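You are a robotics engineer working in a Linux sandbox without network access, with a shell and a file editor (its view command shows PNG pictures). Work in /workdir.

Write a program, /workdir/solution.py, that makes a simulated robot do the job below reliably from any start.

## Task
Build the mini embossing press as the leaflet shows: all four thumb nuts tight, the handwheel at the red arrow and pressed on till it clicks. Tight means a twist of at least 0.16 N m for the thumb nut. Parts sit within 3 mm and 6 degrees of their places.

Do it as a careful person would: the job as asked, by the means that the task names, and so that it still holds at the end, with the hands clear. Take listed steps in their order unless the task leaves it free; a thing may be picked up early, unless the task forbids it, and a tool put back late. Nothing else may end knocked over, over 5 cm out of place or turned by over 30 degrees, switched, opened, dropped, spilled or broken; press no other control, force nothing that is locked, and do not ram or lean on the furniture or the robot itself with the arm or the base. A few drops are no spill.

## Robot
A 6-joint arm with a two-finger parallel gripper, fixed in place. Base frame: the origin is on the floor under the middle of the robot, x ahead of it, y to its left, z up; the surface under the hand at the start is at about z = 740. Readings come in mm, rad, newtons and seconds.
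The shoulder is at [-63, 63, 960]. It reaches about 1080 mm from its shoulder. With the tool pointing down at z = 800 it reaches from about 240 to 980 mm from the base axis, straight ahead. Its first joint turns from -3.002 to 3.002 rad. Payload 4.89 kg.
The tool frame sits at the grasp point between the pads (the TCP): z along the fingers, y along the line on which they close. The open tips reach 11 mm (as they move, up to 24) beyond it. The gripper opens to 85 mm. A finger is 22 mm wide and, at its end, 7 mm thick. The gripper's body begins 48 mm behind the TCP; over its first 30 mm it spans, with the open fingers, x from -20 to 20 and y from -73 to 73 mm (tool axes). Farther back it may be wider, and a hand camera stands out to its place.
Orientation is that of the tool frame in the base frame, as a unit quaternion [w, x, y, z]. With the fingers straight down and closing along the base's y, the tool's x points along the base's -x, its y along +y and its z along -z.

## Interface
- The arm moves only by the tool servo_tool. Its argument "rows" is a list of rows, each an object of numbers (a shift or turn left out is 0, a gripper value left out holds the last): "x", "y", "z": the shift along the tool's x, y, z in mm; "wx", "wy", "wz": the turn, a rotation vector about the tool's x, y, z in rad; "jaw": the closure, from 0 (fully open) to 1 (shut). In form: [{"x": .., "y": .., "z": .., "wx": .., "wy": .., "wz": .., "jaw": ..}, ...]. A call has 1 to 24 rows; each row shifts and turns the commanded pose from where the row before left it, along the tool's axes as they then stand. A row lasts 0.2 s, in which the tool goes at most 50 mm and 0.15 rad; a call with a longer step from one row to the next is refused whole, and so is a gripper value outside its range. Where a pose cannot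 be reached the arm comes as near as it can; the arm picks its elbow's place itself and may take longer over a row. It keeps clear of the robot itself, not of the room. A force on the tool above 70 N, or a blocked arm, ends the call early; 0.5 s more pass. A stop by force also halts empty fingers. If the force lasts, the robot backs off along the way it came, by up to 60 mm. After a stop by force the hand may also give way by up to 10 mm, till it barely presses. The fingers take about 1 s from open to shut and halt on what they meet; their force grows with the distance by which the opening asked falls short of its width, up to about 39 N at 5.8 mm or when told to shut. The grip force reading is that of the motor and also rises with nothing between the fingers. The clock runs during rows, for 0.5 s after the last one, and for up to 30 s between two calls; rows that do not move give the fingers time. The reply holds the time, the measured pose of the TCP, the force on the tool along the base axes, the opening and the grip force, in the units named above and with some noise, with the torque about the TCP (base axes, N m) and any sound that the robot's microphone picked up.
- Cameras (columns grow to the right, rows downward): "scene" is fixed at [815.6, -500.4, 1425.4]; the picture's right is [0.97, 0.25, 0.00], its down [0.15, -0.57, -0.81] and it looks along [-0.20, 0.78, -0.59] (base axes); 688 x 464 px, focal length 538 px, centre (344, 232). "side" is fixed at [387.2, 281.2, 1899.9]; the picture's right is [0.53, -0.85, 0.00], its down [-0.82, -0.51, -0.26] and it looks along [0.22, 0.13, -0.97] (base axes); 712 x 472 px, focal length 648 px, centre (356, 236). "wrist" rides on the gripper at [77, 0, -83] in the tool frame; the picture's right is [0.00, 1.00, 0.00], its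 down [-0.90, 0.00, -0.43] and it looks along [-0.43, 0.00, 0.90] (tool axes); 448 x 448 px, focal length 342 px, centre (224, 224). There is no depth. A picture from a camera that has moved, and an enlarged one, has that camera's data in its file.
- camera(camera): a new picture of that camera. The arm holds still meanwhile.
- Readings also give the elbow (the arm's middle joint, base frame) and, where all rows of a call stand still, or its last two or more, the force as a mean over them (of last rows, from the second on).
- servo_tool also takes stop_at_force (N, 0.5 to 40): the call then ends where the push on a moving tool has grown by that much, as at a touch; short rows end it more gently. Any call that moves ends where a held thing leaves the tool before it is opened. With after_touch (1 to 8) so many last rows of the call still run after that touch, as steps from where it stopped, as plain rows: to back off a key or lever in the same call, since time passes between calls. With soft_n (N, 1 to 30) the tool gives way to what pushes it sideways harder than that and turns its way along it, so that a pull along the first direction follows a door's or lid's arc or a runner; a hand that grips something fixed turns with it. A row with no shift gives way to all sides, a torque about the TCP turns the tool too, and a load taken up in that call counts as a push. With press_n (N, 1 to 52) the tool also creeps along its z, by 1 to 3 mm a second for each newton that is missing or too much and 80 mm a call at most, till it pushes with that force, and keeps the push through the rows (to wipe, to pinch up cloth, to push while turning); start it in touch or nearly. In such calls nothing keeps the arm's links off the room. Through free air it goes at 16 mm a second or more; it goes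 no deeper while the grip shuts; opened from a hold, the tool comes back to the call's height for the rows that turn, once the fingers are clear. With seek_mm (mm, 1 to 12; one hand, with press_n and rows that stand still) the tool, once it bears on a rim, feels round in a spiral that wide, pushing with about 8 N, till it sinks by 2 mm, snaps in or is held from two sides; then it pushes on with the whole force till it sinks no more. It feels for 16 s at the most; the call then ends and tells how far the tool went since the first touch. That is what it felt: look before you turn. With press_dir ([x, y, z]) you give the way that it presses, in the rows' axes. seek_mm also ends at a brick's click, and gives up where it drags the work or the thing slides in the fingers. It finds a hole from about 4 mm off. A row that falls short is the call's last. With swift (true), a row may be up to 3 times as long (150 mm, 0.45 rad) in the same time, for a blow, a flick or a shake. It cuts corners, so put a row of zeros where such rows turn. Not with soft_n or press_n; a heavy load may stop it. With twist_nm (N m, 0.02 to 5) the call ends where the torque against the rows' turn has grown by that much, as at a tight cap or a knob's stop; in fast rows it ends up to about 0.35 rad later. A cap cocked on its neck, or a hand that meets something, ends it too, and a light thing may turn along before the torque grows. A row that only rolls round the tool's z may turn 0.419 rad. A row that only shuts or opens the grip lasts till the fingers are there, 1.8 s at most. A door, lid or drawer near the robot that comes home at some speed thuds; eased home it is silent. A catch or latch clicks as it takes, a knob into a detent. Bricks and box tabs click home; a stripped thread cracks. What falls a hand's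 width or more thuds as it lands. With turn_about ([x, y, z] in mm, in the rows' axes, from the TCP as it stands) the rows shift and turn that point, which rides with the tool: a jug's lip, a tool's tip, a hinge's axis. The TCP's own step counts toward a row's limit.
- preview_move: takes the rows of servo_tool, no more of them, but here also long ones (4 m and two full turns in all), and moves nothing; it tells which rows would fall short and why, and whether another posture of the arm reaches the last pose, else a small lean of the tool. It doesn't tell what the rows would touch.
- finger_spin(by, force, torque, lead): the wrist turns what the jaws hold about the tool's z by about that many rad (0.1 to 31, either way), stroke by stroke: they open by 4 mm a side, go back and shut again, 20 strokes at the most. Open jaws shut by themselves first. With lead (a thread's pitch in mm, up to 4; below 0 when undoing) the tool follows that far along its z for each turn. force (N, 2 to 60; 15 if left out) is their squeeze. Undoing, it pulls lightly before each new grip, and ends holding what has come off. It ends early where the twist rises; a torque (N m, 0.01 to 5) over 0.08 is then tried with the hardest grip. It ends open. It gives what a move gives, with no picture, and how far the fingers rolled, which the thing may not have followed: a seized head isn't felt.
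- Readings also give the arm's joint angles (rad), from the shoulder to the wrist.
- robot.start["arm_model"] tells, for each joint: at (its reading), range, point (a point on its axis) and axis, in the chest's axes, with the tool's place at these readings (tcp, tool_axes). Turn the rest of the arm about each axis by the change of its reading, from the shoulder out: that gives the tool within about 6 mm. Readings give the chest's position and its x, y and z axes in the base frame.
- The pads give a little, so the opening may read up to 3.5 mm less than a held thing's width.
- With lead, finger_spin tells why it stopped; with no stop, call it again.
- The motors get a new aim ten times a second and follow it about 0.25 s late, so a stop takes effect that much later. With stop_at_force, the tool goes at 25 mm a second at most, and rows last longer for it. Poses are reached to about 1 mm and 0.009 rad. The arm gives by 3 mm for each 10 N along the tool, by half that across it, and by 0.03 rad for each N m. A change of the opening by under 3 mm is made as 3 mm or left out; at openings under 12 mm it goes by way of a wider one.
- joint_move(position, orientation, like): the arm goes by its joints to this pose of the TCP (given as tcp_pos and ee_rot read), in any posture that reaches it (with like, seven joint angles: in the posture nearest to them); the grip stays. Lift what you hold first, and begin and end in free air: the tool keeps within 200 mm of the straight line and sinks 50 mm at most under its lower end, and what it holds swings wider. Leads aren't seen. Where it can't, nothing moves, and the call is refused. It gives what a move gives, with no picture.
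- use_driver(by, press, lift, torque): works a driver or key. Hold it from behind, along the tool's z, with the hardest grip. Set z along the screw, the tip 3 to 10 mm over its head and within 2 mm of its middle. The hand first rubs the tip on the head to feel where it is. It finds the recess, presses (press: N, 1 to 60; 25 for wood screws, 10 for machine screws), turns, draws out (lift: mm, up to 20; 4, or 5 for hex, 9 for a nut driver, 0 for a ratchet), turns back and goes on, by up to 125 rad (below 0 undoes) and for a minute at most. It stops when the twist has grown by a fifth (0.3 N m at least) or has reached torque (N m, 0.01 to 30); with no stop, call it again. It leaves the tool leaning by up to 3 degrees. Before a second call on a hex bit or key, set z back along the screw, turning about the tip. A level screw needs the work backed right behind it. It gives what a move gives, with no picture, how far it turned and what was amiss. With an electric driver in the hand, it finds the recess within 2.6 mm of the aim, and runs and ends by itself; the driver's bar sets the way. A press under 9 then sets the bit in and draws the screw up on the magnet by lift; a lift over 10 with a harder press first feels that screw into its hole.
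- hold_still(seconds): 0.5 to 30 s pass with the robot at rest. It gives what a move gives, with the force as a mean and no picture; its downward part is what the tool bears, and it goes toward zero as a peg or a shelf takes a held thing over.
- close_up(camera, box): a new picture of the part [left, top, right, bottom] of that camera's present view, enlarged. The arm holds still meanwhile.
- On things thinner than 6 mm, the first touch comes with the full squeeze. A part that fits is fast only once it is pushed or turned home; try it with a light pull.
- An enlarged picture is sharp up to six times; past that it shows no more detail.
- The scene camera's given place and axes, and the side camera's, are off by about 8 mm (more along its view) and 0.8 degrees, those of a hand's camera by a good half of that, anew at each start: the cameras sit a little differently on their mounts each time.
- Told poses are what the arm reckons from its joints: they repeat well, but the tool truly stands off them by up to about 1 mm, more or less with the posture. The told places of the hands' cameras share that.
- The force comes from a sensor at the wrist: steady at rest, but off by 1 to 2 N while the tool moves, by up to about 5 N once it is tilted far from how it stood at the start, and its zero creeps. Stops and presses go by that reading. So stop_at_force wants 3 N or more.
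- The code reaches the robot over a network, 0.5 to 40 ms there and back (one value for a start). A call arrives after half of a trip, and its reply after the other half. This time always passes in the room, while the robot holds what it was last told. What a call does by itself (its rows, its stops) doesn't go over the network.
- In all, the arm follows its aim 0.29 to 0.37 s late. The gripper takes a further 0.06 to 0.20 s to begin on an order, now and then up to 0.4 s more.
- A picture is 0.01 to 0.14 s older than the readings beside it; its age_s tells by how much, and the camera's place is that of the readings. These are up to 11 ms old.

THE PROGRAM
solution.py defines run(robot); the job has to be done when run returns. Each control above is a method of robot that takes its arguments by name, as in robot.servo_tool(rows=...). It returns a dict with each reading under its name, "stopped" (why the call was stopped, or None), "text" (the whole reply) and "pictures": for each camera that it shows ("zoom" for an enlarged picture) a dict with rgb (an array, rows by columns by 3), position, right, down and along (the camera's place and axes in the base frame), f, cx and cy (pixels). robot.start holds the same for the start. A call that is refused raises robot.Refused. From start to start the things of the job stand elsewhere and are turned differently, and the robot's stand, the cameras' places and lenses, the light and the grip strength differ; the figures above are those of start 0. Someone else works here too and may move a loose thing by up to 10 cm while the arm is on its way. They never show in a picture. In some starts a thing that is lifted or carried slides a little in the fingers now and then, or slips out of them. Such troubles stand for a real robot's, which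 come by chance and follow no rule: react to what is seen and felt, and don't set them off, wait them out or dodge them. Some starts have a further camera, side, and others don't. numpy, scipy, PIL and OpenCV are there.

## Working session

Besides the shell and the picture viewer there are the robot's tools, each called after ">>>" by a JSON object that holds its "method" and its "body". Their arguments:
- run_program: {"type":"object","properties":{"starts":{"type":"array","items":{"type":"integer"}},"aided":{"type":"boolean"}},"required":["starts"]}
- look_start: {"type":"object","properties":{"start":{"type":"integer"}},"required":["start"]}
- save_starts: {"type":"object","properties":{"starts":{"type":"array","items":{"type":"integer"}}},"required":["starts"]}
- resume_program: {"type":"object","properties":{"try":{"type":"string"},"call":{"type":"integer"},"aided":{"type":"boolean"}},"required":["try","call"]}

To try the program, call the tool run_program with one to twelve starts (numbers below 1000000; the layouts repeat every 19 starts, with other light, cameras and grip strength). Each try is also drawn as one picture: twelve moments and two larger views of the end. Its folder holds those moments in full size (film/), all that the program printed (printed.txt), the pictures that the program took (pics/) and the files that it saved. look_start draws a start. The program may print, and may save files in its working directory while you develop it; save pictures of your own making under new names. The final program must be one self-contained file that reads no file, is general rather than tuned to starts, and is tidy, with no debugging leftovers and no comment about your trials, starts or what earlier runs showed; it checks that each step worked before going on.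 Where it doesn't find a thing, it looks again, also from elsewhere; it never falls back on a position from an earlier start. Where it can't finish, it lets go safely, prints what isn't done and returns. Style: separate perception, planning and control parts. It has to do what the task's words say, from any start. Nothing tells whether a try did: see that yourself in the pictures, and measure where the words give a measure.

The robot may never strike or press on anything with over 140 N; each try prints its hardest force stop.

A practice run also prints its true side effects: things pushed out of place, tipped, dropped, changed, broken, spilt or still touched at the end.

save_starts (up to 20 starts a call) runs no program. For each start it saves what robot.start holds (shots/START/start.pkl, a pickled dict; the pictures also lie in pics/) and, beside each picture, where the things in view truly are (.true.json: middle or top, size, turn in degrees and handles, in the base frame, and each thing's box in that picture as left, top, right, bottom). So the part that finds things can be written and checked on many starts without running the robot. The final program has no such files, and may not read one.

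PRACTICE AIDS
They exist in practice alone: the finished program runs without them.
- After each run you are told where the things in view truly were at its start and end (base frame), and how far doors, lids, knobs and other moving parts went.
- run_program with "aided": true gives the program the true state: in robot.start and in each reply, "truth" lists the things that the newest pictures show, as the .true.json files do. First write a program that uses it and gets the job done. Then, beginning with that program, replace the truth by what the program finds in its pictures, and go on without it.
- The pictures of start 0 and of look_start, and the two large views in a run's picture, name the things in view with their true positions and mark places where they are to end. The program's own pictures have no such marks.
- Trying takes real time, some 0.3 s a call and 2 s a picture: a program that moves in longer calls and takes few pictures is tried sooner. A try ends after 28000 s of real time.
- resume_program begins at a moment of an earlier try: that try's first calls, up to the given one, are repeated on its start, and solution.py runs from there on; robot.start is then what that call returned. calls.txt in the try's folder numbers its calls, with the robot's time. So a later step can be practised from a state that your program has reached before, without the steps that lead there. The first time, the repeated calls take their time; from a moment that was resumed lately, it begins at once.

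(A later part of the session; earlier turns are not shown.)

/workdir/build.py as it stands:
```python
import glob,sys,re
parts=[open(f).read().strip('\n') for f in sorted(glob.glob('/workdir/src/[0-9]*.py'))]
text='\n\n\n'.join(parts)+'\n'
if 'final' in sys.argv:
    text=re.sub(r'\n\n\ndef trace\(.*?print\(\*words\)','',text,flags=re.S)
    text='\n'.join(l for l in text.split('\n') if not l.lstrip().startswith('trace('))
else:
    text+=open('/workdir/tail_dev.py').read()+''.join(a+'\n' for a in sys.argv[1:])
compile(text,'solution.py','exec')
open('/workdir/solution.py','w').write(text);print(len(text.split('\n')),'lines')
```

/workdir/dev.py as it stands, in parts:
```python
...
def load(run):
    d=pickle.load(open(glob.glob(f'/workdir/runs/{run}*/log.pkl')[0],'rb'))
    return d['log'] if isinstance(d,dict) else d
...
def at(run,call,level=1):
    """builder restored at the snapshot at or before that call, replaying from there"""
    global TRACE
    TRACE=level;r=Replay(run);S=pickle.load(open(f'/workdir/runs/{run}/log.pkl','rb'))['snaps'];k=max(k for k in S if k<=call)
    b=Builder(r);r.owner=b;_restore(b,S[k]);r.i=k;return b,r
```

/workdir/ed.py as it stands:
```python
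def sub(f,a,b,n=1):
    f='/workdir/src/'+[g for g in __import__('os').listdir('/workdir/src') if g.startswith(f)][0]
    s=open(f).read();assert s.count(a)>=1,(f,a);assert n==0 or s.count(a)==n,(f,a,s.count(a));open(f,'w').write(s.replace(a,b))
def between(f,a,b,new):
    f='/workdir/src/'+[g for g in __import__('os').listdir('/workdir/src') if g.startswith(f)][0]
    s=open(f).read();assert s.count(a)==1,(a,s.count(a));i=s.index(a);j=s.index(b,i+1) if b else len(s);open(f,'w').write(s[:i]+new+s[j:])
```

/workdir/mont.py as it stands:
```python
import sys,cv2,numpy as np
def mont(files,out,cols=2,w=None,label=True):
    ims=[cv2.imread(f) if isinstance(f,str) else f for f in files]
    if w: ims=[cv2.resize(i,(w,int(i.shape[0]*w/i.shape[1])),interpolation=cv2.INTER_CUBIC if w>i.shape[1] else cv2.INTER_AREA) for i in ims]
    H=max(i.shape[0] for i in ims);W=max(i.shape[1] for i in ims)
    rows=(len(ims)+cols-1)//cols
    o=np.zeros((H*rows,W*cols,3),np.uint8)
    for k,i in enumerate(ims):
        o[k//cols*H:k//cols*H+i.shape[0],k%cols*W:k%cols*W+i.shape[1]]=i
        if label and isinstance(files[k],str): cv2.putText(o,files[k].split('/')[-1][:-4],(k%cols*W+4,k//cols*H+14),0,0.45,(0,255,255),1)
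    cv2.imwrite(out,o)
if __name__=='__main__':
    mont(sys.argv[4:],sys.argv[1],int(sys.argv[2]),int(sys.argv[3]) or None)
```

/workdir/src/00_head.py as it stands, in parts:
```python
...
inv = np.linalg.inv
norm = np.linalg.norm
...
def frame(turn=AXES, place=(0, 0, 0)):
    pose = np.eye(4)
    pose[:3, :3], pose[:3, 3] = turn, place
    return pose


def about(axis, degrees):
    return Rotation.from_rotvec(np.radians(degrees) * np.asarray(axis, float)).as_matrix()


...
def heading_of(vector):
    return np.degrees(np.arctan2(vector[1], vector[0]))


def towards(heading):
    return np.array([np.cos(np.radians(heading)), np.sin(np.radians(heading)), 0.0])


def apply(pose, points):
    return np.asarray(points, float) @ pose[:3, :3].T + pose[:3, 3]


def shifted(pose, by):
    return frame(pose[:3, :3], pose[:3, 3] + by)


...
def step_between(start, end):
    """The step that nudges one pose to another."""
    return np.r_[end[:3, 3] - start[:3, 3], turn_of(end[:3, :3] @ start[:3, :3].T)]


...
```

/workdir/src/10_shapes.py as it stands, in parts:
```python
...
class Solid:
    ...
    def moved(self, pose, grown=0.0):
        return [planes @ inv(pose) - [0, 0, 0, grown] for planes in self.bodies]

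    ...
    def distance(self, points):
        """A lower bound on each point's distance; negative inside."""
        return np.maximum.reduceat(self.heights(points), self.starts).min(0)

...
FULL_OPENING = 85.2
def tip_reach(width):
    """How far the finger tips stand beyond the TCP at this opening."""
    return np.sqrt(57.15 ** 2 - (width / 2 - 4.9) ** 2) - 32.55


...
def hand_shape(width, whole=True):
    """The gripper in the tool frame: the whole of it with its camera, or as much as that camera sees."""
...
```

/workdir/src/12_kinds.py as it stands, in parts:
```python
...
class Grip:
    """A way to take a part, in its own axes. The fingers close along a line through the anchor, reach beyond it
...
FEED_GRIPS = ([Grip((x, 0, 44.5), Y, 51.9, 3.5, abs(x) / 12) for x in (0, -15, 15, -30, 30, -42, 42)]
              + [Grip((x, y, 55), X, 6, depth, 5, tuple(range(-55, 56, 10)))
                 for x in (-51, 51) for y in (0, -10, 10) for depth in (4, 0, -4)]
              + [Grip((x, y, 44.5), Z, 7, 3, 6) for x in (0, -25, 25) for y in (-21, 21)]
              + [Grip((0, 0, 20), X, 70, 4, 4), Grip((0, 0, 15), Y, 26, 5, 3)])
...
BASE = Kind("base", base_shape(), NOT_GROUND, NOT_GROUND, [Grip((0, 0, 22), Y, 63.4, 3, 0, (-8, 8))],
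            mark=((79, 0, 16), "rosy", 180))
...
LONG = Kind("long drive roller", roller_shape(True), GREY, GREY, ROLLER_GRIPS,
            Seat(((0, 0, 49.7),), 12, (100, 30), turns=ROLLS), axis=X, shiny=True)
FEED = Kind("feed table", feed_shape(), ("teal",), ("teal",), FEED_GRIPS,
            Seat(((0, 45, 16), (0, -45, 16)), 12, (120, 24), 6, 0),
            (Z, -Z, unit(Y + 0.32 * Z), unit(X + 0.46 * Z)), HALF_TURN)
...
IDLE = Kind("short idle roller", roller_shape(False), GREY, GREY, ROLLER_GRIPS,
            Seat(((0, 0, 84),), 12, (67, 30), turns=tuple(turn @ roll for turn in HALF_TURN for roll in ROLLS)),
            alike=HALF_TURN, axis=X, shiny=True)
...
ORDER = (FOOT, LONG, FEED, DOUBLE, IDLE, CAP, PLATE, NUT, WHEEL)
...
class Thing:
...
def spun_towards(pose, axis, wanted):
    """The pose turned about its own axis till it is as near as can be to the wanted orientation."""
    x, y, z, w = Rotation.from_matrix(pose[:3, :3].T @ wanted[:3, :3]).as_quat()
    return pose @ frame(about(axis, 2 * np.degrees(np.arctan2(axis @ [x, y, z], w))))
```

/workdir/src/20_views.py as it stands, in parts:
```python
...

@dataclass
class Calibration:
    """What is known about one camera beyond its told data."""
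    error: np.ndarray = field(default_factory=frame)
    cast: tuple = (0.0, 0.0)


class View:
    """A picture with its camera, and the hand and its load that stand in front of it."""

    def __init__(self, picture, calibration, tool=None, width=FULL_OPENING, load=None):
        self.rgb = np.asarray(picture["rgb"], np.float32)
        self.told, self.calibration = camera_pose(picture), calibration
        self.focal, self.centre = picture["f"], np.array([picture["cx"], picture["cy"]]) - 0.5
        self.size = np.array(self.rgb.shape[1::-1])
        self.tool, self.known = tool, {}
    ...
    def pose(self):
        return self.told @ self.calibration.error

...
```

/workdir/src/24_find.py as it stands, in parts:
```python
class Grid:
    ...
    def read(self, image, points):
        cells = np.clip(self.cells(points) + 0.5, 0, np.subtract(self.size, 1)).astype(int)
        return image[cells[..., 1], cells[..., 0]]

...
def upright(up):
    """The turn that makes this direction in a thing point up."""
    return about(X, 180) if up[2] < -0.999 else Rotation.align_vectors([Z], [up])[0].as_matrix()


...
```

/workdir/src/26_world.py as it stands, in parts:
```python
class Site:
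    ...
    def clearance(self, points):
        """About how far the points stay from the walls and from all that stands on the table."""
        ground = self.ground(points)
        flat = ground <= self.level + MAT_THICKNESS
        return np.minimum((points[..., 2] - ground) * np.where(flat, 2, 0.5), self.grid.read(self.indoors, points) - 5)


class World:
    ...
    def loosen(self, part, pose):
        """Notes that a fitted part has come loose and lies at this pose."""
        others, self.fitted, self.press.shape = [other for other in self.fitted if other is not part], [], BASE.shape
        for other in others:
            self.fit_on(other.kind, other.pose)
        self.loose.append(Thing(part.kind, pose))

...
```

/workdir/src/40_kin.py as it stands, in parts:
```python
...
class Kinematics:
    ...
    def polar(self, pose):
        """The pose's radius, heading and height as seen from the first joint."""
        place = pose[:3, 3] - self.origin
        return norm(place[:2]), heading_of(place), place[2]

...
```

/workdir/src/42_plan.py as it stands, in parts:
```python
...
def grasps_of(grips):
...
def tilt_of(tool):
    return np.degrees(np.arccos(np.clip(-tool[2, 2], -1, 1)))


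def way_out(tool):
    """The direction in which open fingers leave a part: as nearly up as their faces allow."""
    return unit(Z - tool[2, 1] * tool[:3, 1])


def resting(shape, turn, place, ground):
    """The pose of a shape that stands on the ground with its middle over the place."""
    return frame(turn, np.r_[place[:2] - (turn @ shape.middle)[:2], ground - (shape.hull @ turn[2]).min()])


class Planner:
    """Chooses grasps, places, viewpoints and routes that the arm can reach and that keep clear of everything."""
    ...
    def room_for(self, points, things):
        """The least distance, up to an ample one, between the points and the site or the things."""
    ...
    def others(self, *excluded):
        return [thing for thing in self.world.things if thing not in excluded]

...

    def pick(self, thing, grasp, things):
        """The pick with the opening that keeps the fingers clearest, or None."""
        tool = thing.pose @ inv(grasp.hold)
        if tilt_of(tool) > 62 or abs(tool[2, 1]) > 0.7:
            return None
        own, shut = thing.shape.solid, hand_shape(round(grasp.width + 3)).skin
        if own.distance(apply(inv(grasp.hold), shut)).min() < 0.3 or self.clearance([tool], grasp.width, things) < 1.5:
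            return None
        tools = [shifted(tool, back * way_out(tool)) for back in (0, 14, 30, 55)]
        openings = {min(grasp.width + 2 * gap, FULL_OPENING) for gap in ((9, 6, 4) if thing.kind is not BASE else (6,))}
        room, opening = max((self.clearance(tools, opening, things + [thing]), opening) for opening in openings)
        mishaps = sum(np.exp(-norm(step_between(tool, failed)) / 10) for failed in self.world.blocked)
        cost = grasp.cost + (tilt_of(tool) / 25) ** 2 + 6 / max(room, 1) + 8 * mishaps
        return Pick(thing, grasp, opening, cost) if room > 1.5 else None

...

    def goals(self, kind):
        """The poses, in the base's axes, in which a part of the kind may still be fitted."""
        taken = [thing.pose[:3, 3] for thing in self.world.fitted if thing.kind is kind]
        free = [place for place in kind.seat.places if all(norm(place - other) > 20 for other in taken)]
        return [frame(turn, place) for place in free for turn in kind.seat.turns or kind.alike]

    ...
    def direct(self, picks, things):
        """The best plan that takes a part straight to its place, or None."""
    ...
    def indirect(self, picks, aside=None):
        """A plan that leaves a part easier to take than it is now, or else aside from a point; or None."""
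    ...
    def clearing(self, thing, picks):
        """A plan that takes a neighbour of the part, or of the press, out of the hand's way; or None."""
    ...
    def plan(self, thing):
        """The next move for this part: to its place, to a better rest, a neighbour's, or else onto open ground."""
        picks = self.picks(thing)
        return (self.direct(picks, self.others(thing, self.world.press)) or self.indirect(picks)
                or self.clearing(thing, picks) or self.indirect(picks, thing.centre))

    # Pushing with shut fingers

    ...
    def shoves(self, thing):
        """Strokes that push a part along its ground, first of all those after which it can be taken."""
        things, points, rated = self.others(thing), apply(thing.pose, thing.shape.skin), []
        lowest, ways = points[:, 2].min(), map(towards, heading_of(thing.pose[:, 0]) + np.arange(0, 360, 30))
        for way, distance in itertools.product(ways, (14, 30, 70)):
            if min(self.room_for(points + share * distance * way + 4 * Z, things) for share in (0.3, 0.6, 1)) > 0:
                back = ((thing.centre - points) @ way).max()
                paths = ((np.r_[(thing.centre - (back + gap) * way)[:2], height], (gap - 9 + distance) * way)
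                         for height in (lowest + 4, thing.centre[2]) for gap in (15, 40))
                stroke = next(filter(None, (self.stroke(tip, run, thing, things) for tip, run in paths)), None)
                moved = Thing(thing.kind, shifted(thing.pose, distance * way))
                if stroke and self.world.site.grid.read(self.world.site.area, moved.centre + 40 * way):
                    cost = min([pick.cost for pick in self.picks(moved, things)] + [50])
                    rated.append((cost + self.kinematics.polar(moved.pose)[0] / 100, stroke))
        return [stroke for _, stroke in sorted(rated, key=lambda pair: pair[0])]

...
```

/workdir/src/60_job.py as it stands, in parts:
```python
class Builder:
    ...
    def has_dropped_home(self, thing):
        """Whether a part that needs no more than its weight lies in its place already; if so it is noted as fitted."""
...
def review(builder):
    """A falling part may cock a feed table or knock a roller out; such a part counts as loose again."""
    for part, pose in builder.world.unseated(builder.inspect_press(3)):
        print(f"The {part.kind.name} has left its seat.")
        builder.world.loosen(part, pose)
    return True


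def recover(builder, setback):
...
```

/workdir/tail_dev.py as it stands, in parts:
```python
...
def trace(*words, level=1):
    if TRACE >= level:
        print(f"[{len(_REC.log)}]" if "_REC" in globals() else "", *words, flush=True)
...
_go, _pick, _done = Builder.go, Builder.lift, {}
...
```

```bash
cd /workdir && cat src/50_arm.py tail_dev.py t71.py dev.py ed.py
```

```text
# ======================================================================================
# Control
# ======================================================================================

class Arm:
    """Moves the tool and the fingers, and keeps track of the commanded pose."""

    def __init__(self, robot):
        self.robot, self.reading = robot, robot.start
        self.aim, self.doubt = self.pose, 1.0
        self.clicked = False

    @property
    def pose(self):
        w, x, y, z = self.reading["ee_rot"]
        return frame(Rotation.from_quat([x, y, z, w]).as_matrix(), self.reading["tcp_pos"])

    @property
    def width(self):
        return self.reading["width"]

    @property
    def force(self):
        return np.array(self.reading.get("mean force", self.reading["wrist_force"]))

    def order(self, control, **arguments):
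        """Calls one of the robot's controls; tells whether that ran to its end."""
        try:
            self.reading = reply = control(**arguments)
        except self.robot.Refused as refusal:
            self.aim = self.pose
            raise Setback(f"a move was refused ({refusal})") from refusal
        sounds = [line for line in reply["text"].splitlines() if line.startswith("heard")]
        self.clicked |= any("snap" in sound or "click" in sound for sound in sounds)
        trace(*[line for line in reply["text"].splitlines() if line.startswith("heard")], level=1 if "heard" in reply["text"] else 9)
        if reply["stopped"] or "out of reach" in reply["text"]:
            trace("   stop:", reply["stopped"] or "reach", np.round(self.pose[:3, 3], 1), np.round(self.force, 1), self.width)
            self.aim, self.doubt = self.pose, 0.6
            if "left the tool" in str(reply["stopped"]):
                raise Setback("the part slipped out of the fingers")
            return False
        return True

    def follow(self, poses, settle=2, **options):
        """Runs through the poses, one row each, and settles there; tells whether it got to the last."""
        poses = list(poses) + [poses[-1]] * settle
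        for first in range(0, len(poses), 24):
            rows = []
            for pose in poses[first:first + 24]:
                step = inv(self.aim) @ pose
                rows.append(dict(zip(("x", "y", "z", "wx", "wy", "wz"),
                                     map(float, np.r_[step[:3, 3], np.radians(turn_of(step))]))))
                self.aim, self.doubt = pose, self.doubt + 0.005 * norm(step[:3, 3])
            if not self.order(self.robot.servo_tool, rows=rows, **options):
                return False
        return True

    def trust_reading(self):
        """In free air: blends the measured pose into the tracked command."""
        gain = self.doubt ** 2 / (self.doubt ** 2 + 0.3 ** 2)
        self.aim = frame(self.aim[:3, :3] if self.doubt < 0.8 else self.pose[:3, :3],
                         self.aim[:3, 3] + gain * (self.pose[:3, 3] - self.aim[:3, 3]))
        self.doubt = max(0.15, self.doubt * np.sqrt(1 - gain))

    def line(self, goal, stride=25.0, **options):
        """Goes straight to the goal in rows of about that stride."""
        step = step_between(self.aim, goal)
        count = int(max(1, norm(step[:3]) / stride, np.ceil(norm(step[3:]) / 8)))
        return self.follow([nudged(self.aim, step * (k + 1) / count) for k in range(count)], **options)

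    def press(self, way, force, seek=None):
        """Pushes along the way with that force; with a seek width it also feels round for the hole."""
        options = {"seek_mm": seek} if seek else {}
        self.order(self.robot.servo_tool, rows=[{}] * (2 if seek else 10), press_n=float(force),
                   press_dir=(way @ self.aim[:3, :3]).tolist(), **options)
        self.aim, self.doubt = self.pose, 0.6

    def grip(self, width):
        """Sets the opening; a width of zero grips with the full force."""
        self.order(self.robot.servo_tool, rows=[{"jaw": float(np.clip(1 - width / FULL_OPENING, 0, 1))}])

    def spin(self, **options):
        self.order(self.robot.finger_spin, **options)
        self.aim, self.doubt = self.pose, 0.6


class Eyes:
    """Takes pictures with the hand's camera."""

    def __init__(self, robot, arm):
        self.robot, self.arm = robot, arm
        self.first = robot.start["pictures"]["wrist"]
        self.mount = inv(arm.pose) @ camera_pose(self.first)
        self.calibration = Calibration()

    def view(self, picture, load=None):
        return View(picture, self.calibration, camera_pose(picture) @ inv(self.mount), self.arm.width, load)

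    def look(self, past=None):
        """A new view, if need be past a part in the fingers."""
        return self.view(self.robot.camera(camera="wrist")["pictures"]["wrist"], past)

    def look_closely(self, centre, radius):
        """An enlarged view of the ball around the centre."""
        local = apply(inv(self.arm.pose @ self.mount @ self.calibration.error), centre)
        size, focal = len(self.first["rgb"]), self.first["f"]
        half = np.clip(focal * radius / local[2], size / 12, size / 2)
        middle = np.clip(local[:2] / local[2] * focal + size / 2, half, size - half)
        box = [int(edge) for edge in (*(middle - half), *(middle + half))]
        return self.view(self.robot.close_up(camera="wrist", box=box)["pictures"]["zoom"])

    def overview(self):
        """The views of the fixed cameras at the start."""
        pictures = [picture for name, picture in self.robot.start["pictures"].items() if name != "wrist"]
        return [View(picture, Calibration(cast=colour_cast([picture]))) for picture in pictures]


# ---- development only ----
TRACE = 1
RESUME = None
_run, _advance, _get_ready = run, advance, get_ready
_KINDS = {k.name: k for k in ORDER + (BASE,)}
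_SNAPS = {}
class _Recorder:
    def __init__(self, robot):
        self.robot, self.start, self.log = robot, robot.start, []
        self.Refused = robot.Refused
    def __getattr__(self, name):
        def call(**kw):
            reply = getattr(self.robot, name)(**kw)
            keep = dict(reply)
            keep["pictures"] = {k: dict(p, rgb=cv2.imencode(".png", np.ascontiguousarray(p["rgb"]))[1]) for k, p in reply.get("pictures", {}).items()}
            self.log.append((name, kw, keep))
            return reply
        return call
def trace(*words, level=1):
    if TRACE >= level:
        print(f"[{len(_REC.log)}]" if "_REC" in globals() else "", *words, flush=True)
def _snap(b):
    w = b.world
    site = {k: v for k, v in w.site.__dict__.items() if k != "grid"}
    return dict(site=site, press=w.press.pose, loose=[(t.kind.name, t.pose) for t in w.loose], fitted=[(t.kind.name, t.pose) for t in w.fitted],
                cal=(b.eyes.calibration.error, b.eyes.calibration.cast), aim=b.arm.aim, reading={k: v for k, v in b.arm.reading.items() if k != "pictures"})
def _restore(b, s):
    w = b.world
    w.site = Site.__new__(Site); w.site.__dict__.update(s["site"]); w.site.grid = Grid((-500, -900), (1500, 1300))
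    w.press, w.loose, w.fitted = Thing(BASE, s["press"]), [Thing(_KINDS[n], p) for n, p in s["loose"]], []
    for n, p in s["fitted"]: w.fit_on(_KINDS[n], p)
    b.eyes.calibration.error, b.eyes.calibration.cast = s["cal"]
    b.arm.aim, b.arm.reading = s["aim"], s["reading"]
def advance(builder, *a):
    if "_REC" in globals():
        _SNAPS[len(_REC.log)] = _snap(builder)
        trace("SNAP")
    return _advance(builder, *a)
def get_ready(builder):
    if RESUME:
        return _restore(builder, _OLD["snaps"][RESUME[1]])
    _get_ready(builder)
    if "_REC" in globals():
        _SNAPS[len(_REC.log)] = _snap(builder)
def run(robot):
    import pickle, time, traceback
    global _REC, _OLD
    np.set_printoptions(suppress=True, linewidth=170)
    _REC = _Recorder(robot); t0 = time.time(); c0 = time.process_time()
    if RESUME:
        _OLD = pickle.load(open(f"/workdir/runs/{RESUME[0]}/log.pkl", "rb"))
        _REC.start, _REC.log = _OLD["start"], _OLD["log"][:RESUME[1]]
    import io, contextlib
    with open("trace.txt", "w") as out, contextlib.redirect_stdout(out):
        try:
            _run(_REC)
        except Exception:
            print(traceback.format_exc()[-1200:])
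        finally:
            pickle.dump(dict(start=dict(_REC.start), log=_REC.log, snaps=_SNAPS), open("log.pkl", "wb"))
    print("".join(l for l in open("trace.txt") if not l.startswith("["))[-900:], end="")
    print("real s", round(time.time() - t0), "cpu", round(time.process_time() - c0), "calls", len(_REC.log), "pictures", sum(n in ("camera", "close_up") for n, _, _ in _REC.log))
DROPS = None   # (seed, chance, names or None, (first, last) seconds after gripping)
_go, _pick, _done = Builder.go, Builder.lift, {}
def _lift(self, way):
    _done["t"] = self.arm.reading["clock"]
    return _pick(self, way)
Builder.lift = _lift
def _go_dropping(self, goal, stride=45.0):
    if DROPS and self.load and self.load.kind is not BASE and stride == 32:
        name = self.load.kind.name
        key = (name, len(self.world.fitted))
        rng = _done.setdefault("rng", np.random.default_rng(DROPS[0] + int(abs(self.eyes.first["position"][0]) * 10)))
        if key not in _done and (DROPS[2] is None or any(n in name for n in DROPS[2])):
            _done[key] = 1
            legs = self.planner.route(self.arm.aim, goal, self.arm.width, self.load)
            if legs and rng.random() < DROPS[1]:
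                when, t, poses = rng.uniform(*DROPS[3]), self.arm.reading["clock"] - _done["t"], []
                t0 = t
                for leg in legs:
                    for p in self.planner.leg(*leg, stride):
                        t += 0.2
                        if t < when: poses.append(p)
                    t += 0.5
                if poses: self.arm.follow(poses, 0)
                self.arm.grip(min(self.grasp.width + 8, 85))
                trace("DROP", name, np.round(self.arm.pose[:3, 3]), "to press", round(norm((self.arm.pose[:3, 3] - self.world.press.centre)[:2])), "t", round(when, 1), "in", round(t0, 1), round(t, 1))
                self.grasp = Grasp(self.grasp.hold, 999)
                raise Setback("dropped for the test")
    return _go(self, goal, stride)
Builder.go = _go_dropping
LAB = None   # (names, repeats): only pick, carry and drop these
_build = build
def build(builder):
    if not LAB:
        return _build(builder)
    world, planner = builder.world, builder.planner
    get_ready(builder)
    if not planner.suits_well(world.press.pose):
        persist(builder, lambda _: shift_press(builder), 4)
    for name in LAB[0]:
        kind = next(k for k in ORDER if name in k.name)
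        for n in range(LAB[1]):
            def step(setbacks):
                for key in [k for k in _done if not isinstance(k, str)]: del _done[key]
                try:
                    return advance(builder, kind, setbacks)
                except Setback as s:
                    if "for the test" not in str(s): raise
                    recover(builder, s)
                    return True
            ok = persist(builder, step, 12)
            print("LAB", name, n, ok)
            if not ok:
                if builder.holds(): builder.set_aside()
                break
LOSE = None  # seed: the believed pose of the press is upset after each stage
_fit_all = fit_all
def fit_all(builder, kind):
    _fit_all(builder, kind)
    if LOSE and kind is not WHEEL:
        rng = _done.setdefault("rng2", np.random.default_rng(LOSE + int(abs(builder.eyes.first["position"][0]) * 10)))
        if rng.random() > 0.3: return
        builder.withdraw()
        step = np.r_[rng.uniform(5, 100) * towards(rng.uniform(0, 360)), 0, 0, rng.uniform(-25, 25)]
        trace("LOSE", np.round(builder.world.press.pose[:3, 3]), round(heading_of(builder.world.press.pose[:, 0])), "by", np.round(step))
        builder.world.press.pose = nudged(builder.world.press.pose, step)
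        persist(builder, lambda _: builder.inspect_press(), 4)
        trace("FOUND", np.round(builder.world.press.pose[:3, 3]), round(heading_of(builder.world.press.pose[:, 0])))
exec(open('dev.py').read())
b,r=at('033_start136',193,0);w=b.world;P=b.planner
feed=next(t for t in w.loose if t.kind is FEED);w.loose.remove(feed)
o=P.kinematics.origin
for name,up in (('upright',Z),('on side',FEED.ups[2]),('on end',FEED.ups[3]),('flipped',-Z)):
    print(name,end=': ')
    for h in range(0,180 if name in('upright','flipped') else 360,15 if name=='upright' else 30):
        best=None
        for rad in range(1150,980,-10):
            t=Thing(FEED,resting(FEED.shape,about(Z,15+h)@upright(up),o+rad*towards(15),w.site.level))
            pk=P.picks(t)
            if pk:
                w.loose.append(t);pl=P.plan(t);w.loose.remove(t)
                if pl: best=rad;break
        print(h,best,end=', ',flush=True)
    print()
import glob,pickle,time,sys,os
os.environ.setdefault('OMP_NUM_THREADS','1');os.environ.setdefault('OPENBLAS_NUM_THREADS','1')
for _f in sorted(glob.glob('/workdir/src/[0-9]*.py')): exec(compile(open(_f).read(),_f,'exec'))
from mont import mont
np.set_printoptions(precision=2,suppress=True,linewidth=170)
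def load(run):
    d=pickle.load(open(glob.glob(f'/workdir/runs/{run}*/log.pkl')[0],'rb'))
    return d['log'] if isinstance(d,dict) else d
def draw(view,lines,up=2,res=None,text=None):
    im=cv2.resize(np.clip(view.rgb,0,255).astype(np.uint8)[...,::-1],None,fx=up,fy=up,interpolation=cv2.INTER_CUBIC)
    for k,l in enumerate(lines):
        for i,p in enumerate(l.pixels):
            col=(0,255,0) if l.rim[i] else (255,200,0)
            if res is not None and not (abs(res[k][0][i])<1 and res[k][1][i]>0.3): col=(0,0,255)
            cv2.circle(im,tuple(int(v) for v in np.round(((p+.5)*up-.5)*16)),12,col,-1,cv2.LINE_AA,4)
    if text: cv2.putText(im,text,(4,14),0,0.5,(0,255,255),1)
    return im
def site_image(site,things=(),box=(50,-350,1400,1050)):
    h=site.heights-site.level
    im=np.dstack([np.clip(60+h*.7,0,255),np.where(h>4,110,170)*site.even+40,np.where(site.area,160,40)]).astype(np.uint8)
    im[site.indoors<5]=(0,0,0)
    for t in things:
        for c in t.shape.corners:
            cv2.polylines(im,[cv2.convexHull(np.round(site.grid.cells(apply(t.pose,c))).astype(np.int32))],True,(255,255,255),1)
    a,b=site.grid.cells(box[:2]).astype(int),site.grid.cells(box[2:]).astype(int)
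    return np.ascontiguousarray(im[a[1]:b[1],a[0]:b[0]][::-1])
class End(BaseException): pass
class Replay:
    """Feeds back the replies of a recorded try."""
    Refused=RuntimeError
    def __init__(self,run,upto=None):
        d=pickle.load(open(glob.glob(f'/workdir/runs/{run}/log.pkl')[0],'rb'));self.start,self.log=d['start'],d['log'];self.i=0;self.upto=upto or len(self.log)
    def reply(self,i):
        r=dict(self.log[i][2]);r['pictures']={k:dict(p,rgb=cv2.imdecode(p['rgb'],1)) for k,p in r['pictures'].items()};return r
    def __getattr__(self,name):
        def call(**kw):
            while self.i<self.upto and self.log[self.i][0]!=name and name in('camera','close_up'): 
                if self.log[self.i][0] in('camera','close_up'): raise End('diverged at %d'%self.i)
                self.owner.arm.reading=self.log[self.i][2];self.i+=1
            if self.i>=self.upto: raise End('end')
            if self.log[self.i][0]!=name:
                return next(r for n,_,r in self.log[:self.i][::-1] if 'tcp_pos' in r)
            self.i+=1;return self.reply(self.i-1)
        return call
    def views(self,cal,idx=None):
        mount=inv(Arm(self).pose)@camera_pose(self.start['pictures']['wrist']);w=self.start['width'];out={}
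        for i,(n,k,r) in enumerate(self.log):
            w=r.get('width',w)
            if r['pictures'] and n in('camera','close_up') and (idx is None or i in idx):
                p=list(self.reply(i)['pictures'].values())[0];out[i]=View(p,cal,camera_pose(p)@inv(mount),w)
        return out
def replay(run,upto=None,level=1):
    global TRACE
    TRACE=level;r=Replay(run,upto);b=Builder(r);r.owner=b
    try: build(b)
    except (End,Setback) as e: print('replay over:',e,r.i)
    return b,r
def bgr(v): return np.clip(v.rgb,0,255).astype(np.uint8)[...,::-1].copy()
def over(v,thing,up=2,blockers=(),text=None,crop=None):
    l=outline(thing.shape,thing.pose,v,blockers);sc=np.median(norm(l.gains,axis=1)) if len(l.points) else 1
    res=find_edges(l,max(1.5,.7*sc),v.likeness(*thing.kind.colours)) if len(l.points) else None
    if res is not None: res=(res[0]/(1.5*np.hypot(.45,.2*sc)),res[1])
    im=draw(v,[l],up,[res] if res is not None else None)
    if crop:
        c=(v.project(thing.centre)*up).astype(int);h=int(crop*v.scale(thing.centre)*up);c=np.clip(c,0,im.shape[0]);im=np.pad(im,((h,h),(h,h),(0,0)))[c[1]:c[1]+2*h,c[0]:c[0]+2*h].copy()
    if text: cv2.putText(im,text,(4,20),0,0.7,(0,255,255),2)
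    return im
_t=open('/workdir/tail_dev.py').read()
_KINDS={k.name:k for k in ORDER+(BASE,)}
exec(_t[_t.index('def _snap('):_t.index('def advance(')])
def at(run,call,level=1):
    """builder restored at the snapshot at or before that call, replaying from there"""
    global TRACE
    TRACE=level;r=Replay(run);S=pickle.load(open(f'/workdir/runs/{run}/log.pkl','rb'))['snaps'];k=max(k for k in S if k<=call)
    b=Builder(r);r.owner=b;_restore(b,S[k]);r.i=k;return b,r
def sub(f,a,b,n=1):
    f='/workdir/src/'+[g for g in __import__('os').listdir('/workdir/src') if g.startswith(f)][0]
    s=open(f).read();assert s.count(a)>=1,(f,a);assert n==0 or s.count(a)==n,(f,a,s.count(a));open(f,'w').write(s.replace(a,b))
def between(f,a,b,new):
    f='/workdir/src/'+[g for g in __import__('os').listdir('/workdir/src') if g.startswith(f)][0]
    s=open(f).read();assert s.count(a)==1,(a,s.count(a));i=s.index(a);j=s.index(b,i+1) if b else len(s);open(f,'w').write(s[:i]+new+s[j:])
```

```bash
cd /workdir && ls runs | tail -30; ls runs/032_start136; cat runs/032_start136/printed.txt | head -40; ls runs/032_start136/film
```

```text
029_start112
029_start113
029_start114
029_start115
029_start116
029_start117
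029_start118
029_start119
030_start120
030_start121
030_start122
030_start123
030_start124
030_start125
030_start126
030_start127
031_start120
032_start128
032_start129
032_start130
032_start131
032_start132
032_start133
032_start134
032_start135
032_start136
032_start137
033_start129
033_start130
033_start136
calls.txt
film
film.png
pics
printed.txt
solution.py
Setback: the feed table is not where it was.
Setback: the feed table cannot be taken as it lies.
Setback: the feed table cannot be taken as it lies.
Setback: the feed table cannot be taken as it lies.
Setback: there is no free route.
Setback: there is no free route.
Setback: the feed table cannot be taken as it lies.
Setback: the feed table cannot be taken as it lies.
Setback: the feed table cannot be taken as it lies.
Stopped: the feed table could not be fitted.
Not fitted: 1 x feed table, 2 x double bearing, 1 x short idle roller, 2 x bearing cap, 1 x handle plate, 4 x thumb nut, 1 x handwheel.
00_0s.png
01_26s.png
02_53s.png
03_102s.png
04_131s.png
05_169s.png
06_216s.png
07_271s.png
08_340s.png
09_432s.png
10_572s.png
11_711s.png
```

```bash
cd /workdir && sed -n 1,273p src/10_shapes.py | sed -n 130,273p
```

```text
    def distance(self, points):
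        """A lower bound on each point's distance; negative inside."""
        return np.maximum.reduceat(self.heights(points), self.starts).min(0)

    def hides(self, points, eye):
        """Whether a body lies between each point and the eye."""
        here, there = self.heights(points), self.heights([eye])
        with np.errstate(divide="ignore", invalid="ignore"):
            crossing = here / (here - there)
        enter = np.where(here > 0, np.where(there > 0, 2, crossing), 0)
        leave = np.where((there > 0) & (here <= 0), crossing, 1)
        return (np.maximum.reduceat(enter, self.starts) < np.minimum.reduceat(leave, self.starts)).any(0)


POSTS = np.array([(x, y, 0) for x in (-66, 66) for y in (-27, 27)], float)


def base_shape():
    """The slab with its two sockets, four posts and the arrow, which points along x."""
    shape = Shape()
    shape.box((-85, 85), (-75, 75), (0, 16), 3.0)
    shape.samples = [edge for edge in shape.samples if edge[:, 2].max() > 8]
    for y in (-45, 45):
        shape.box((-40.05, 40.05), (y - 18.05, y + 18.05), (16, 28), solid=False)
        for side in (-1, 1):
            shape.box((side * 35.3, side * 40.05), (y - 18.05, y + 18.05), (16, 28), edges=False)
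            shape.box((-35.3, 35.3), (y + side * 13.3, y + side * 18.05), (16, 28), edges=False)
        shape.polygon([(a * 35.3, y + b * 13.3, 28) for a, b in ((1, 1), (-1, 1), (-1, -1), (1, -1))], Z, True)
    for post in POSTS:
        shape.rod(post, Z, 3.93, (16, 119))
        shape.rod(post, Z, 3.0, (119, 121.35))
    shape.polygon([(77, -7, 16.05), (77, 7, 16.05), (83, 0, 16.05)], Z, True)
    return shape.finish()


def block_shape(half, notches):
    """A bearing block of this half height, notched on top (1) or beneath (-1)."""
    shape, x, y, notch = Shape(2.5), 8.87, 37.85, 6.6
    shape.box((-x, x), (-y, y), (-half, half), edges=False)
    for a, b in itertools.product((-1, 1), repeat=2):
        shape.line((a * x, b * y, -half), (a * x, b * y, half), a * X, b * Y)
        shape.line((-x, a * y, b * half), (x, a * y, b * half), a * Y, b * Z)
        shape.arc((0, a * 27, b * half), b * Z, 4.77, hole=True)
        for end in (-1, 1):
            shape.line((a * x, end * notch * (b in notches), b * half), (a * x, end * y, b * half), a * X, b * Z)
        if b in notches:
            shape.line((-x, a * notch, b * half), (x, a * notch, b * half), -a * Y, b * Z)
            shape.arc((a * x, 0, b * half), a * X, notch, hole=True, span=(90 + 90 * b, 270 + 90 * b))
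    return shape.finish()


def roller_shape(long):
    """A barrel along x with its two journals; the long roller's shaft for the wheel points along x."""
    shape = Shape()
    shape.rod(0, X, 15, (-55.8, 55.8), (1, 1))
    shape.rod(0, X, 5.95, (-76, -55.8), (1, 0))
    shape.rod(0, X, 5.95, (55.8, 92 if long else 76), (0, 0 if long else 1))
    if long:
        shape.rod(0, X, 4.9, (92, 106), (0, 1))
    return shape.finish()


def feed_shape():
    """A foot, the table on it, and a guide at each end."""
    shape = Shape()
    shape.box((-35, 35), (-13, 13), (0, 41), 0.8)
    shape.box((-50, 50), (-25.95, 25.95), (41, 48), 0.8)
    for side in (-1, 1):
        shape.box((side * 48, side * 54), (-25.95, 25.95), (41, 61), 0.8)
    return shape.finish()


def plate_shape():
    """The plate with its four holes and its handle."""
    shape = Shape()
    shape.box((-78, 78), (-40, 40), (0, 6))
    shape.samples = [edge for edge in shape.samples if edge[:, 2].min() > 5]
    for post in POSTS:
        shape.arc(post + 6 * Z, Z, 4.75, hole=True)
    shape.box((-33.5, 33.5), (-7.8, 7.8), (28, 37.3), 3)
    for side in (-1, 1):
        shape.box((side * 25, side * 33.5), (-6, 6), (6, 28), edges=False)
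    return shape.finish()


def nut_shape():
    """A twelve-sided head on a round collar."""
    shape, radius, low, high = Shape(1.7), 13.55, -3.55, 7.5
    shape.rod(0, Z, radius, (low, high), edges=False)
    for height, normal in ((low, -Z), (high, Z)):
        shape.polygon([radius * towards(30 * k) + height * Z for k in range(12)], normal)
    for k in range(12):
        corner = (radius - 0.1) * towards(30 * k)
        shape.line(corner + low * Z, corner + high * Z, towards(30 * k - 15), towards(30 * k + 15), 0.1)
    shape.rod(0, Z, 7.9, (-high, low))
    shape.arc(high * Z, Z, 4.22, hole=True)
    shape.arc(-high * Z, -Z, 4.22, hole=True)
    return shape.finish()


def wheel_shape():
    """A disc with a raised rim, a hub and a crank pin."""
    shape = Shape()
    shape.rod(0, Z, 40, (0, 11), (0, 0.9), solid=False)
    shape.rod(0, Z, 39, (0, 3.5), edges=False)
    for heading in range(0, 360, 30):
        shape.prism(Z, (0, 10.7), [radius * towards(heading + k)[:2] for radius in (35.3, 39.7) for k in (0, 30)])
    shape.arc(11 * Z, Z, 34, hole=True)
    shape.rod(0, Z, 12, (3.5, 27), (0, 1.9))
    shape.rod(33 * X, Z, 6, (11, 33.5), edges=False)
    for heading in range(0, 360, 90):
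        shape.line((33, 0, 18), (33, 0, 31), towards(heading), towards(heading + 90), 6)
    return shape.finish()


FULL_OPENING = 85.2


def tip_reach(width):
    """How far the finger tips stand beyond the TCP at this opening."""
    return np.sqrt(57.15 ** 2 - (width / 2 - 4.9) ** 2) - 32.55


@functools.lru_cache(maxsize=64)
def hand_shape(width, whole=True):
    """The gripper in the tool frame: the whole of it with its camera, or as much as that camera sees."""
    shape, tip, half = Shape(), tip_reach(width), width / 2
    widest = 61 + 0.28 * half
    links = {
        11: [(half, tip), (half + 7, tip), (half + 8, tip - 38), (half, tip - 38)],
        8: [(half + 6, tip - 3), (half + 14, tip - 7), (half + 15, tip - 38), (half + 6, tip - 38)],
        13.5: [(half + 1, tip - 36), (half + 17, tip - 36), (half + 32, tip - 54), (widest, -72), (widest, -98),
               (30, -98), (half + 1, tip - 54)],
        19.5: [(half + 2, tip - 47), (half + 8, tip - 44), (half + 15, tip - 50), (21, -88), (7, -82)],
    }
    for side, (breadth, section) in itertools.product((1, -1), links.items()):
        shape.prism(X, (-breadth, breadth), np.multiply([side, 1], section))
    shape.box((-20, 20), (-42, 42), (-92, -48), edges=False)
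    if whole:
        shape.rod(0, Z, 39, (-175, -72), edges=False)
        shape.box((-56, -30), (-18, 18), (-122, -78), edges=False)
        shape.box((30, 101), (-15, 15), (-120, -75), edges=False)
    return shape.finish()
```

```bash
cd /workdir && cp -r src old/src_034 && cat > e5.py <<'EOF'
from ed import *
sub('42','''@dataclass
class Pick:
    thing: Thing
    grasp: Grasp
    opening: float
    cost: float

    @property
    def tool(self):
        return self.thing.pose @ inv(self.grasp.hold)
''','''@dataclass
class Pick:
    """A grasp on a thing. With a twist, the fingers come turned about the upright, and their squeeze turns the thing."""
    thing: Thing
    grasp: Grasp
    twist: float = 0.0
    opening: float = FULL_OPENING
    cost: float = 0.0

    @property
    def tool(self):
        tool = self.thing.pose @ inv(self.grasp.hold)
        tips = frame(place=apply(tool, (tip_reach(self.grasp.width) - 5) * Z))
        return tips @ frame(about(Z, self.twist)) @ inv(tips) @ tool
''')
between('42','    def pick(self, thing, grasp, things):','    def goals(self, kind):','''    def pick(self, thing, grasp, things, twist=0.0):
        """The pick with the opening that keeps the fingers clearest, or None."""
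        tool = Pick(thing, grasp, twist).tool
        if tilt_of(tool) > 62 or abs(tool[2, 1]) > 0.7:
            return None
        own, shut = thing.shape.solid, hand_shape(round(grasp.width + 3)).skin
        if own.distance(apply(inv(grasp.hold), shut)).min() < 0.3 or self.clearance([tool], grasp.width, things) < 1.5:
            return None
        if twist and self.room_for(apply(tool @ grasp.hold, thing.shape.skin) + 4 * Z, things) <= 0:
            return None
        tools = [shifted(tool, back * way_out(tool)) for back in (0, 14, 30, 55)]
        gaps = np.add((9, 6, 4) if thing.kind is not BASE else (6,), 0.4 * abs(twist))
        openings = {min(grasp.width + 2 * gap, FULL_OPENING) for gap in gaps}
        room, opening = max((self.clearance(tools, opening, things + [thing]), opening) for opening in openings)
        mishaps = sum(np.exp(-norm(step_between(tool, failed)) / 10) for failed in self.world.blocked)
        cost = grasp.cost + (tilt_of(tool) / 25) ** 2 + 6 / max(room, 1) + 8 * mishaps + abs(twist) / 10
        return Pick(thing, grasp, twist, opening, cost) if room > 1.5 else None

    def picks(self, thing, things=None, twists=(0.0,)):
        things = self.others(thing) if things is None else things
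        if thing.kind in (LONG, IDLE):
            thing.pose = spun_towards(thing.pose, X, about(Z, heading_of(thing.pose[:, 0])))
        picks = (self.pick(thing, grasp, things, twist) for grasp in grasps_of(thing.kind.grips) for twist in twists)
        return sorted(filter(None, picks), key=lambda pick: pick.cost)

''')
sub('42','''        return (self.direct(picks, self.others(thing, self.world.press)) or self.indirect(picks)
                or self.clearing(thing, picks) or self.indirect(picks, thing.centre))
''','''        return (self.direct(picks, self.others(thing, self.world.press)) or self.indirect(picks)
                or self.clearing(thing, picks)
                or self.indirect(picks or self.picks(thing, twists=(-15, 15, -30, 30)), thing.centre))
''')
EOF
python e5.py && cat > t71.py <<'EOF'
exec(open('dev.py').read())
b,r=at('033_start136',193,0);w=b.world;P=b.planner
w.loose=[]
o=P.kinematics.origin
cases=[(FEED,'upright',Z),(FEED,'on side',FEED.ups[2]),(FEED,'on end',FEED.ups[3]),(FEED,'flipped',-Z)]
if 'all' in sys.argv: cases=[(k,k.name,Z) for k in ORDER if k is not FEED]
for kind,name,up in cases:
    print(name,end=': ')
    for h in range(0,180 if abs(up[2])>.99 else 360,15 if name=='upright' else 30):
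        best=[None,None]
        for k,tw in enumerate(((0,),(0,-15,15,-30,30))):
          for rad in range(1130,940,-10):
            t=Thing(kind,resting(kind.shape,about(Z,15+h)@upright(up),o+rad*towards(15),w.site.level+kind.stand))
            if P.picks(t,twists=tw): best[k]=rad;break
        print(h,*best,end=', ',flush=True)
    print()
EOF
(timeout 560 python t71.py > o0.txt & timeout 560 python t71.py all > o1.txt; wait; cat o0.txt o1.txt)
```

```text
upright: 0 1120 1120, 15 1110 1120, 30 1090 1120, 45 1070 1120, 60 1090 1120, 75 1090 1100, 90 1080 1080, 105 1100 1100, 120 1090 1120, 135 1080 1130, 150 1080 1110, 165 1110 1120, 
on side: 0 990 1050, 30 1020 1030, 60 1050 1050, 90 1070 1070, 120 1050 1050, 150 1020 1030, 180 1000 1030, 210 1040 1110, 240 1100 1130, 270 1110 1110, 300 1110 1130, 330 1060 1120, 
on end: 0 1100 1100, 30 1080 1090, 60 1000 1060, 90 None 990, 120 990 1050, 150 1060 1090, 180 1090 1090, 210 1060 1090, 240 1000 1060, 270 None 1000, 300 990 1050, 330 1070 1090, 
flipped: 0 1110 1110, 30 1090 1100, 60 1040 1070, 90 1060 1070, 120 1050 1070, 150 1070 1100, 
foot bearing: 0 1060 1060, 30 1050 1060, 60 1060 1090, 90 1090 1100, 120 1070 1090, 150 1040 1060, 
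long drive roller: 0 990 1000, 30 990 1010, 60 990 1000, 90 970 970, 120 980 980, 150 970 990, 
double bearing: 0 1060 1060, 30 1050 1060, 60 1060 1090, 90 1090 1100, 120 1070 1090, 150 1040 1060, 
short idle roller: 0 980 990, 30 980 1000, 60 980 990, 90 970 970, 120 980 990, 150 980 1000, 
bearing cap: 0 1060 1060, 30 1040 1060, 60 1030 1050, 90 1050 1050, 120 1030 1050, 150 1040 1060, 
handle plate: 0 1030 1030, 30 1010 1030, 60 970 1010, 90 None 970, 120 960 1010, 150 1010 1030, 
thumb nut: 0 1070 1070, 30 1070 1070, 60 1070 1070, 90 1070 1070, 120 1070 1070, 150 1070 1070, 
handwheel: 0 1030 1030, 30 1030 1030, 60 1020 1030, 90 970 1020, 120 1010 1010, 150 1030 1030, 
```

```bash
cd /workdir && ls shots | wc -l; python - <<'EOF'
import glob,json,collections,numpy as np
R=collections.defaultdict(list)
for d in glob.glob('shots/*'):
    seen={}
    for f in glob.glob(d+'/**/*.true.json',recursive=True):
        j=json.load(open(f)); j=j if isinstance(j,list) else j.get('things',j)
        for t in j:
            p=t.get('centre') or t.get('middle') or t.get('top')
            if p: seen[t['name']]=p
    for n,p in seen.items(): R[''.join(c for c in n if not c.isdigit()).strip('_ ')].append(np.hypot(p[0]-60,p[1]))
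for n,v in sorted(R.items()): print(n,len(v),np.round(np.percentile(v,[0,25,50,75,90,100])))
EOF
```

```text
39
bearing cap 39 [688. 756. 815. 844. 855. 914.]
double bearing 39 [676. 763. 799. 828. 896. 996.]
feed table 39 [ 896.  950.  973. 1010. 1043. 1064.]
foot bearing 39 [634. 706. 746. 769. 820. 938.]
handle plate 39 [603. 669. 745. 769. 806. 811.]
long drive roller 39 [517. 577. 667. 694. 717. 723.]
press base 39 [611. 721. 758. 802. 843. 901.]
short idle roller 39 [555. 619. 703. 731. 760. 762.]
thumb nut 39 [712. 752. 788. 832. 894. 919.]
```

```bash
cd /workdir && cat > e5.py <<'EOF'
from ed import *
sub('12','''              + [Grip((x, y, 55), X, 6, depth, 5, tuple(range(-55, 56, 10)))
                 for x in (-51, 51) for y in (0, -10, 10) for depth in (4, 0, -4)]
''','''              + [Grip((x, y, 55), X, 6, depth, max(5, abs(y) / 2), tuple(range(-55, 56, 10)))
                 for x in (-51, 51) for y in (0, -10, 10, -20, 20) for depth in (4, 0, -4)]
''')
sub('42','''                    cost = min([pick.cost for pick in self.picks(moved, things)] + [50])
                    rated.append((cost + self.kinematics.polar(moved.pose)[0] / 100, stroke))
''','''                    picks, radius = self.picks(moved, things), self.kinematics.polar(moved.pose)[0]
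                    if picks or radius < max(900, self.kinematics.polar(thing.pose)[0]):
                        rated.append(((picks[0].cost if picks else 50) + radius / 100, stroke))
''')
sub('42','''first of all those after which it can be taken."""''','''not out of reach; first those after which it can be taken."""''')
sub('60','''        print(f"The {part.kind.name} has left its seat.")
        builder.world.loosen(part, pose)
''','''        builder.world.loosen(part, pose)
        if not builder.has_dropped_home(builder.world.loose[-1]):
            print(f"The {part.kind.name} has left its seat.")
''')
s=open('tail_dev.py').read()
s=s.replace('''    import io, contextlib
''','''    if NOSIDE:
        _REC.start = dict(_REC.start, pictures={k: v for k, v in _REC.start["pictures"].items() if k != "side"})
    import io, contextlib
''').replace("RESUME = None\n","RESUME = None\nNOSIDE = False\n")
s+='''TWIST = False  # every part's first pick is a twisted one
_plan = Planner.plan
def _plan_twisted(self, thing):
    key = ("tw", thing.kind.name, len(self.world.fitted))
    if TWIST and key not in _done and any(n in thing.kind.name for n in TWIST):
        _done[key] = 1
        plan = self.indirect(self.picks(thing, twists=(-30, 30) if len(self.world.fitted) % 2 else (-15, 15)), thing.centre)
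        trace("TWIST", plan and (plan.pick.twist, plan.pick.grasp.width, plan.pick.opening))
        if plan: return plan
    return _plan(self, thing)
Planner.plan = _plan_twisted
'''
open('tail_dev.py','w').write(s)
EOF
python e5.py && grep -n "Pick(" src/*.py && sed -i 's/for k,tw in enumerate(((0,),(0,-15,15,-30,30))):/for k,tw in list(enumerate(((0,),(0,-15,15,-30,30))))[1:]:/' t71.py && timeout 500 python t71.py && python build.py 'NOSIDE=True' 'TWIST=("feed","double","foot","plate","idle")'
```

```text
src/42_plan.py:227:        tool = Pick(thing, grasp, twist).tool
src/42_plan.py:241:        return Pick(thing, grasp, twist, opening, cost) if room > 1.5 else None
upright: 0 None 1120, 15 None 1120, 30 None 1120, 45 None 1130, 60 None 1130, 75 None 1120, 90 None 1110, 105 None 1120, 120 None 1130, 135 None 1130, 150 None 1120, 165 None 1120, 
on side: 0 None 1050, 30 None 1030, 60 None 1050, 90 None 1070, 120 None 1050, 150 None 1030, 180 None 1030, 210 None 1110, 240 None 1130, 270 None 1110, 300 None 1130, 330 None 1120, 
on end: 0 None 1100, 30 None 1090, 60 None 1060, 90 None 990, 120 None 1050, 150 None 1090, 180 None 1090, 210 None 1090, 240 None 1060, 270 None 1000, 300 None 1050, 330 None 1090, 
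flipped: 0 None 1110, 30 None 1100, 60 None 1070, 90 None 1070, 120 None 1070, 150 None 1100, 
2712 lines
```

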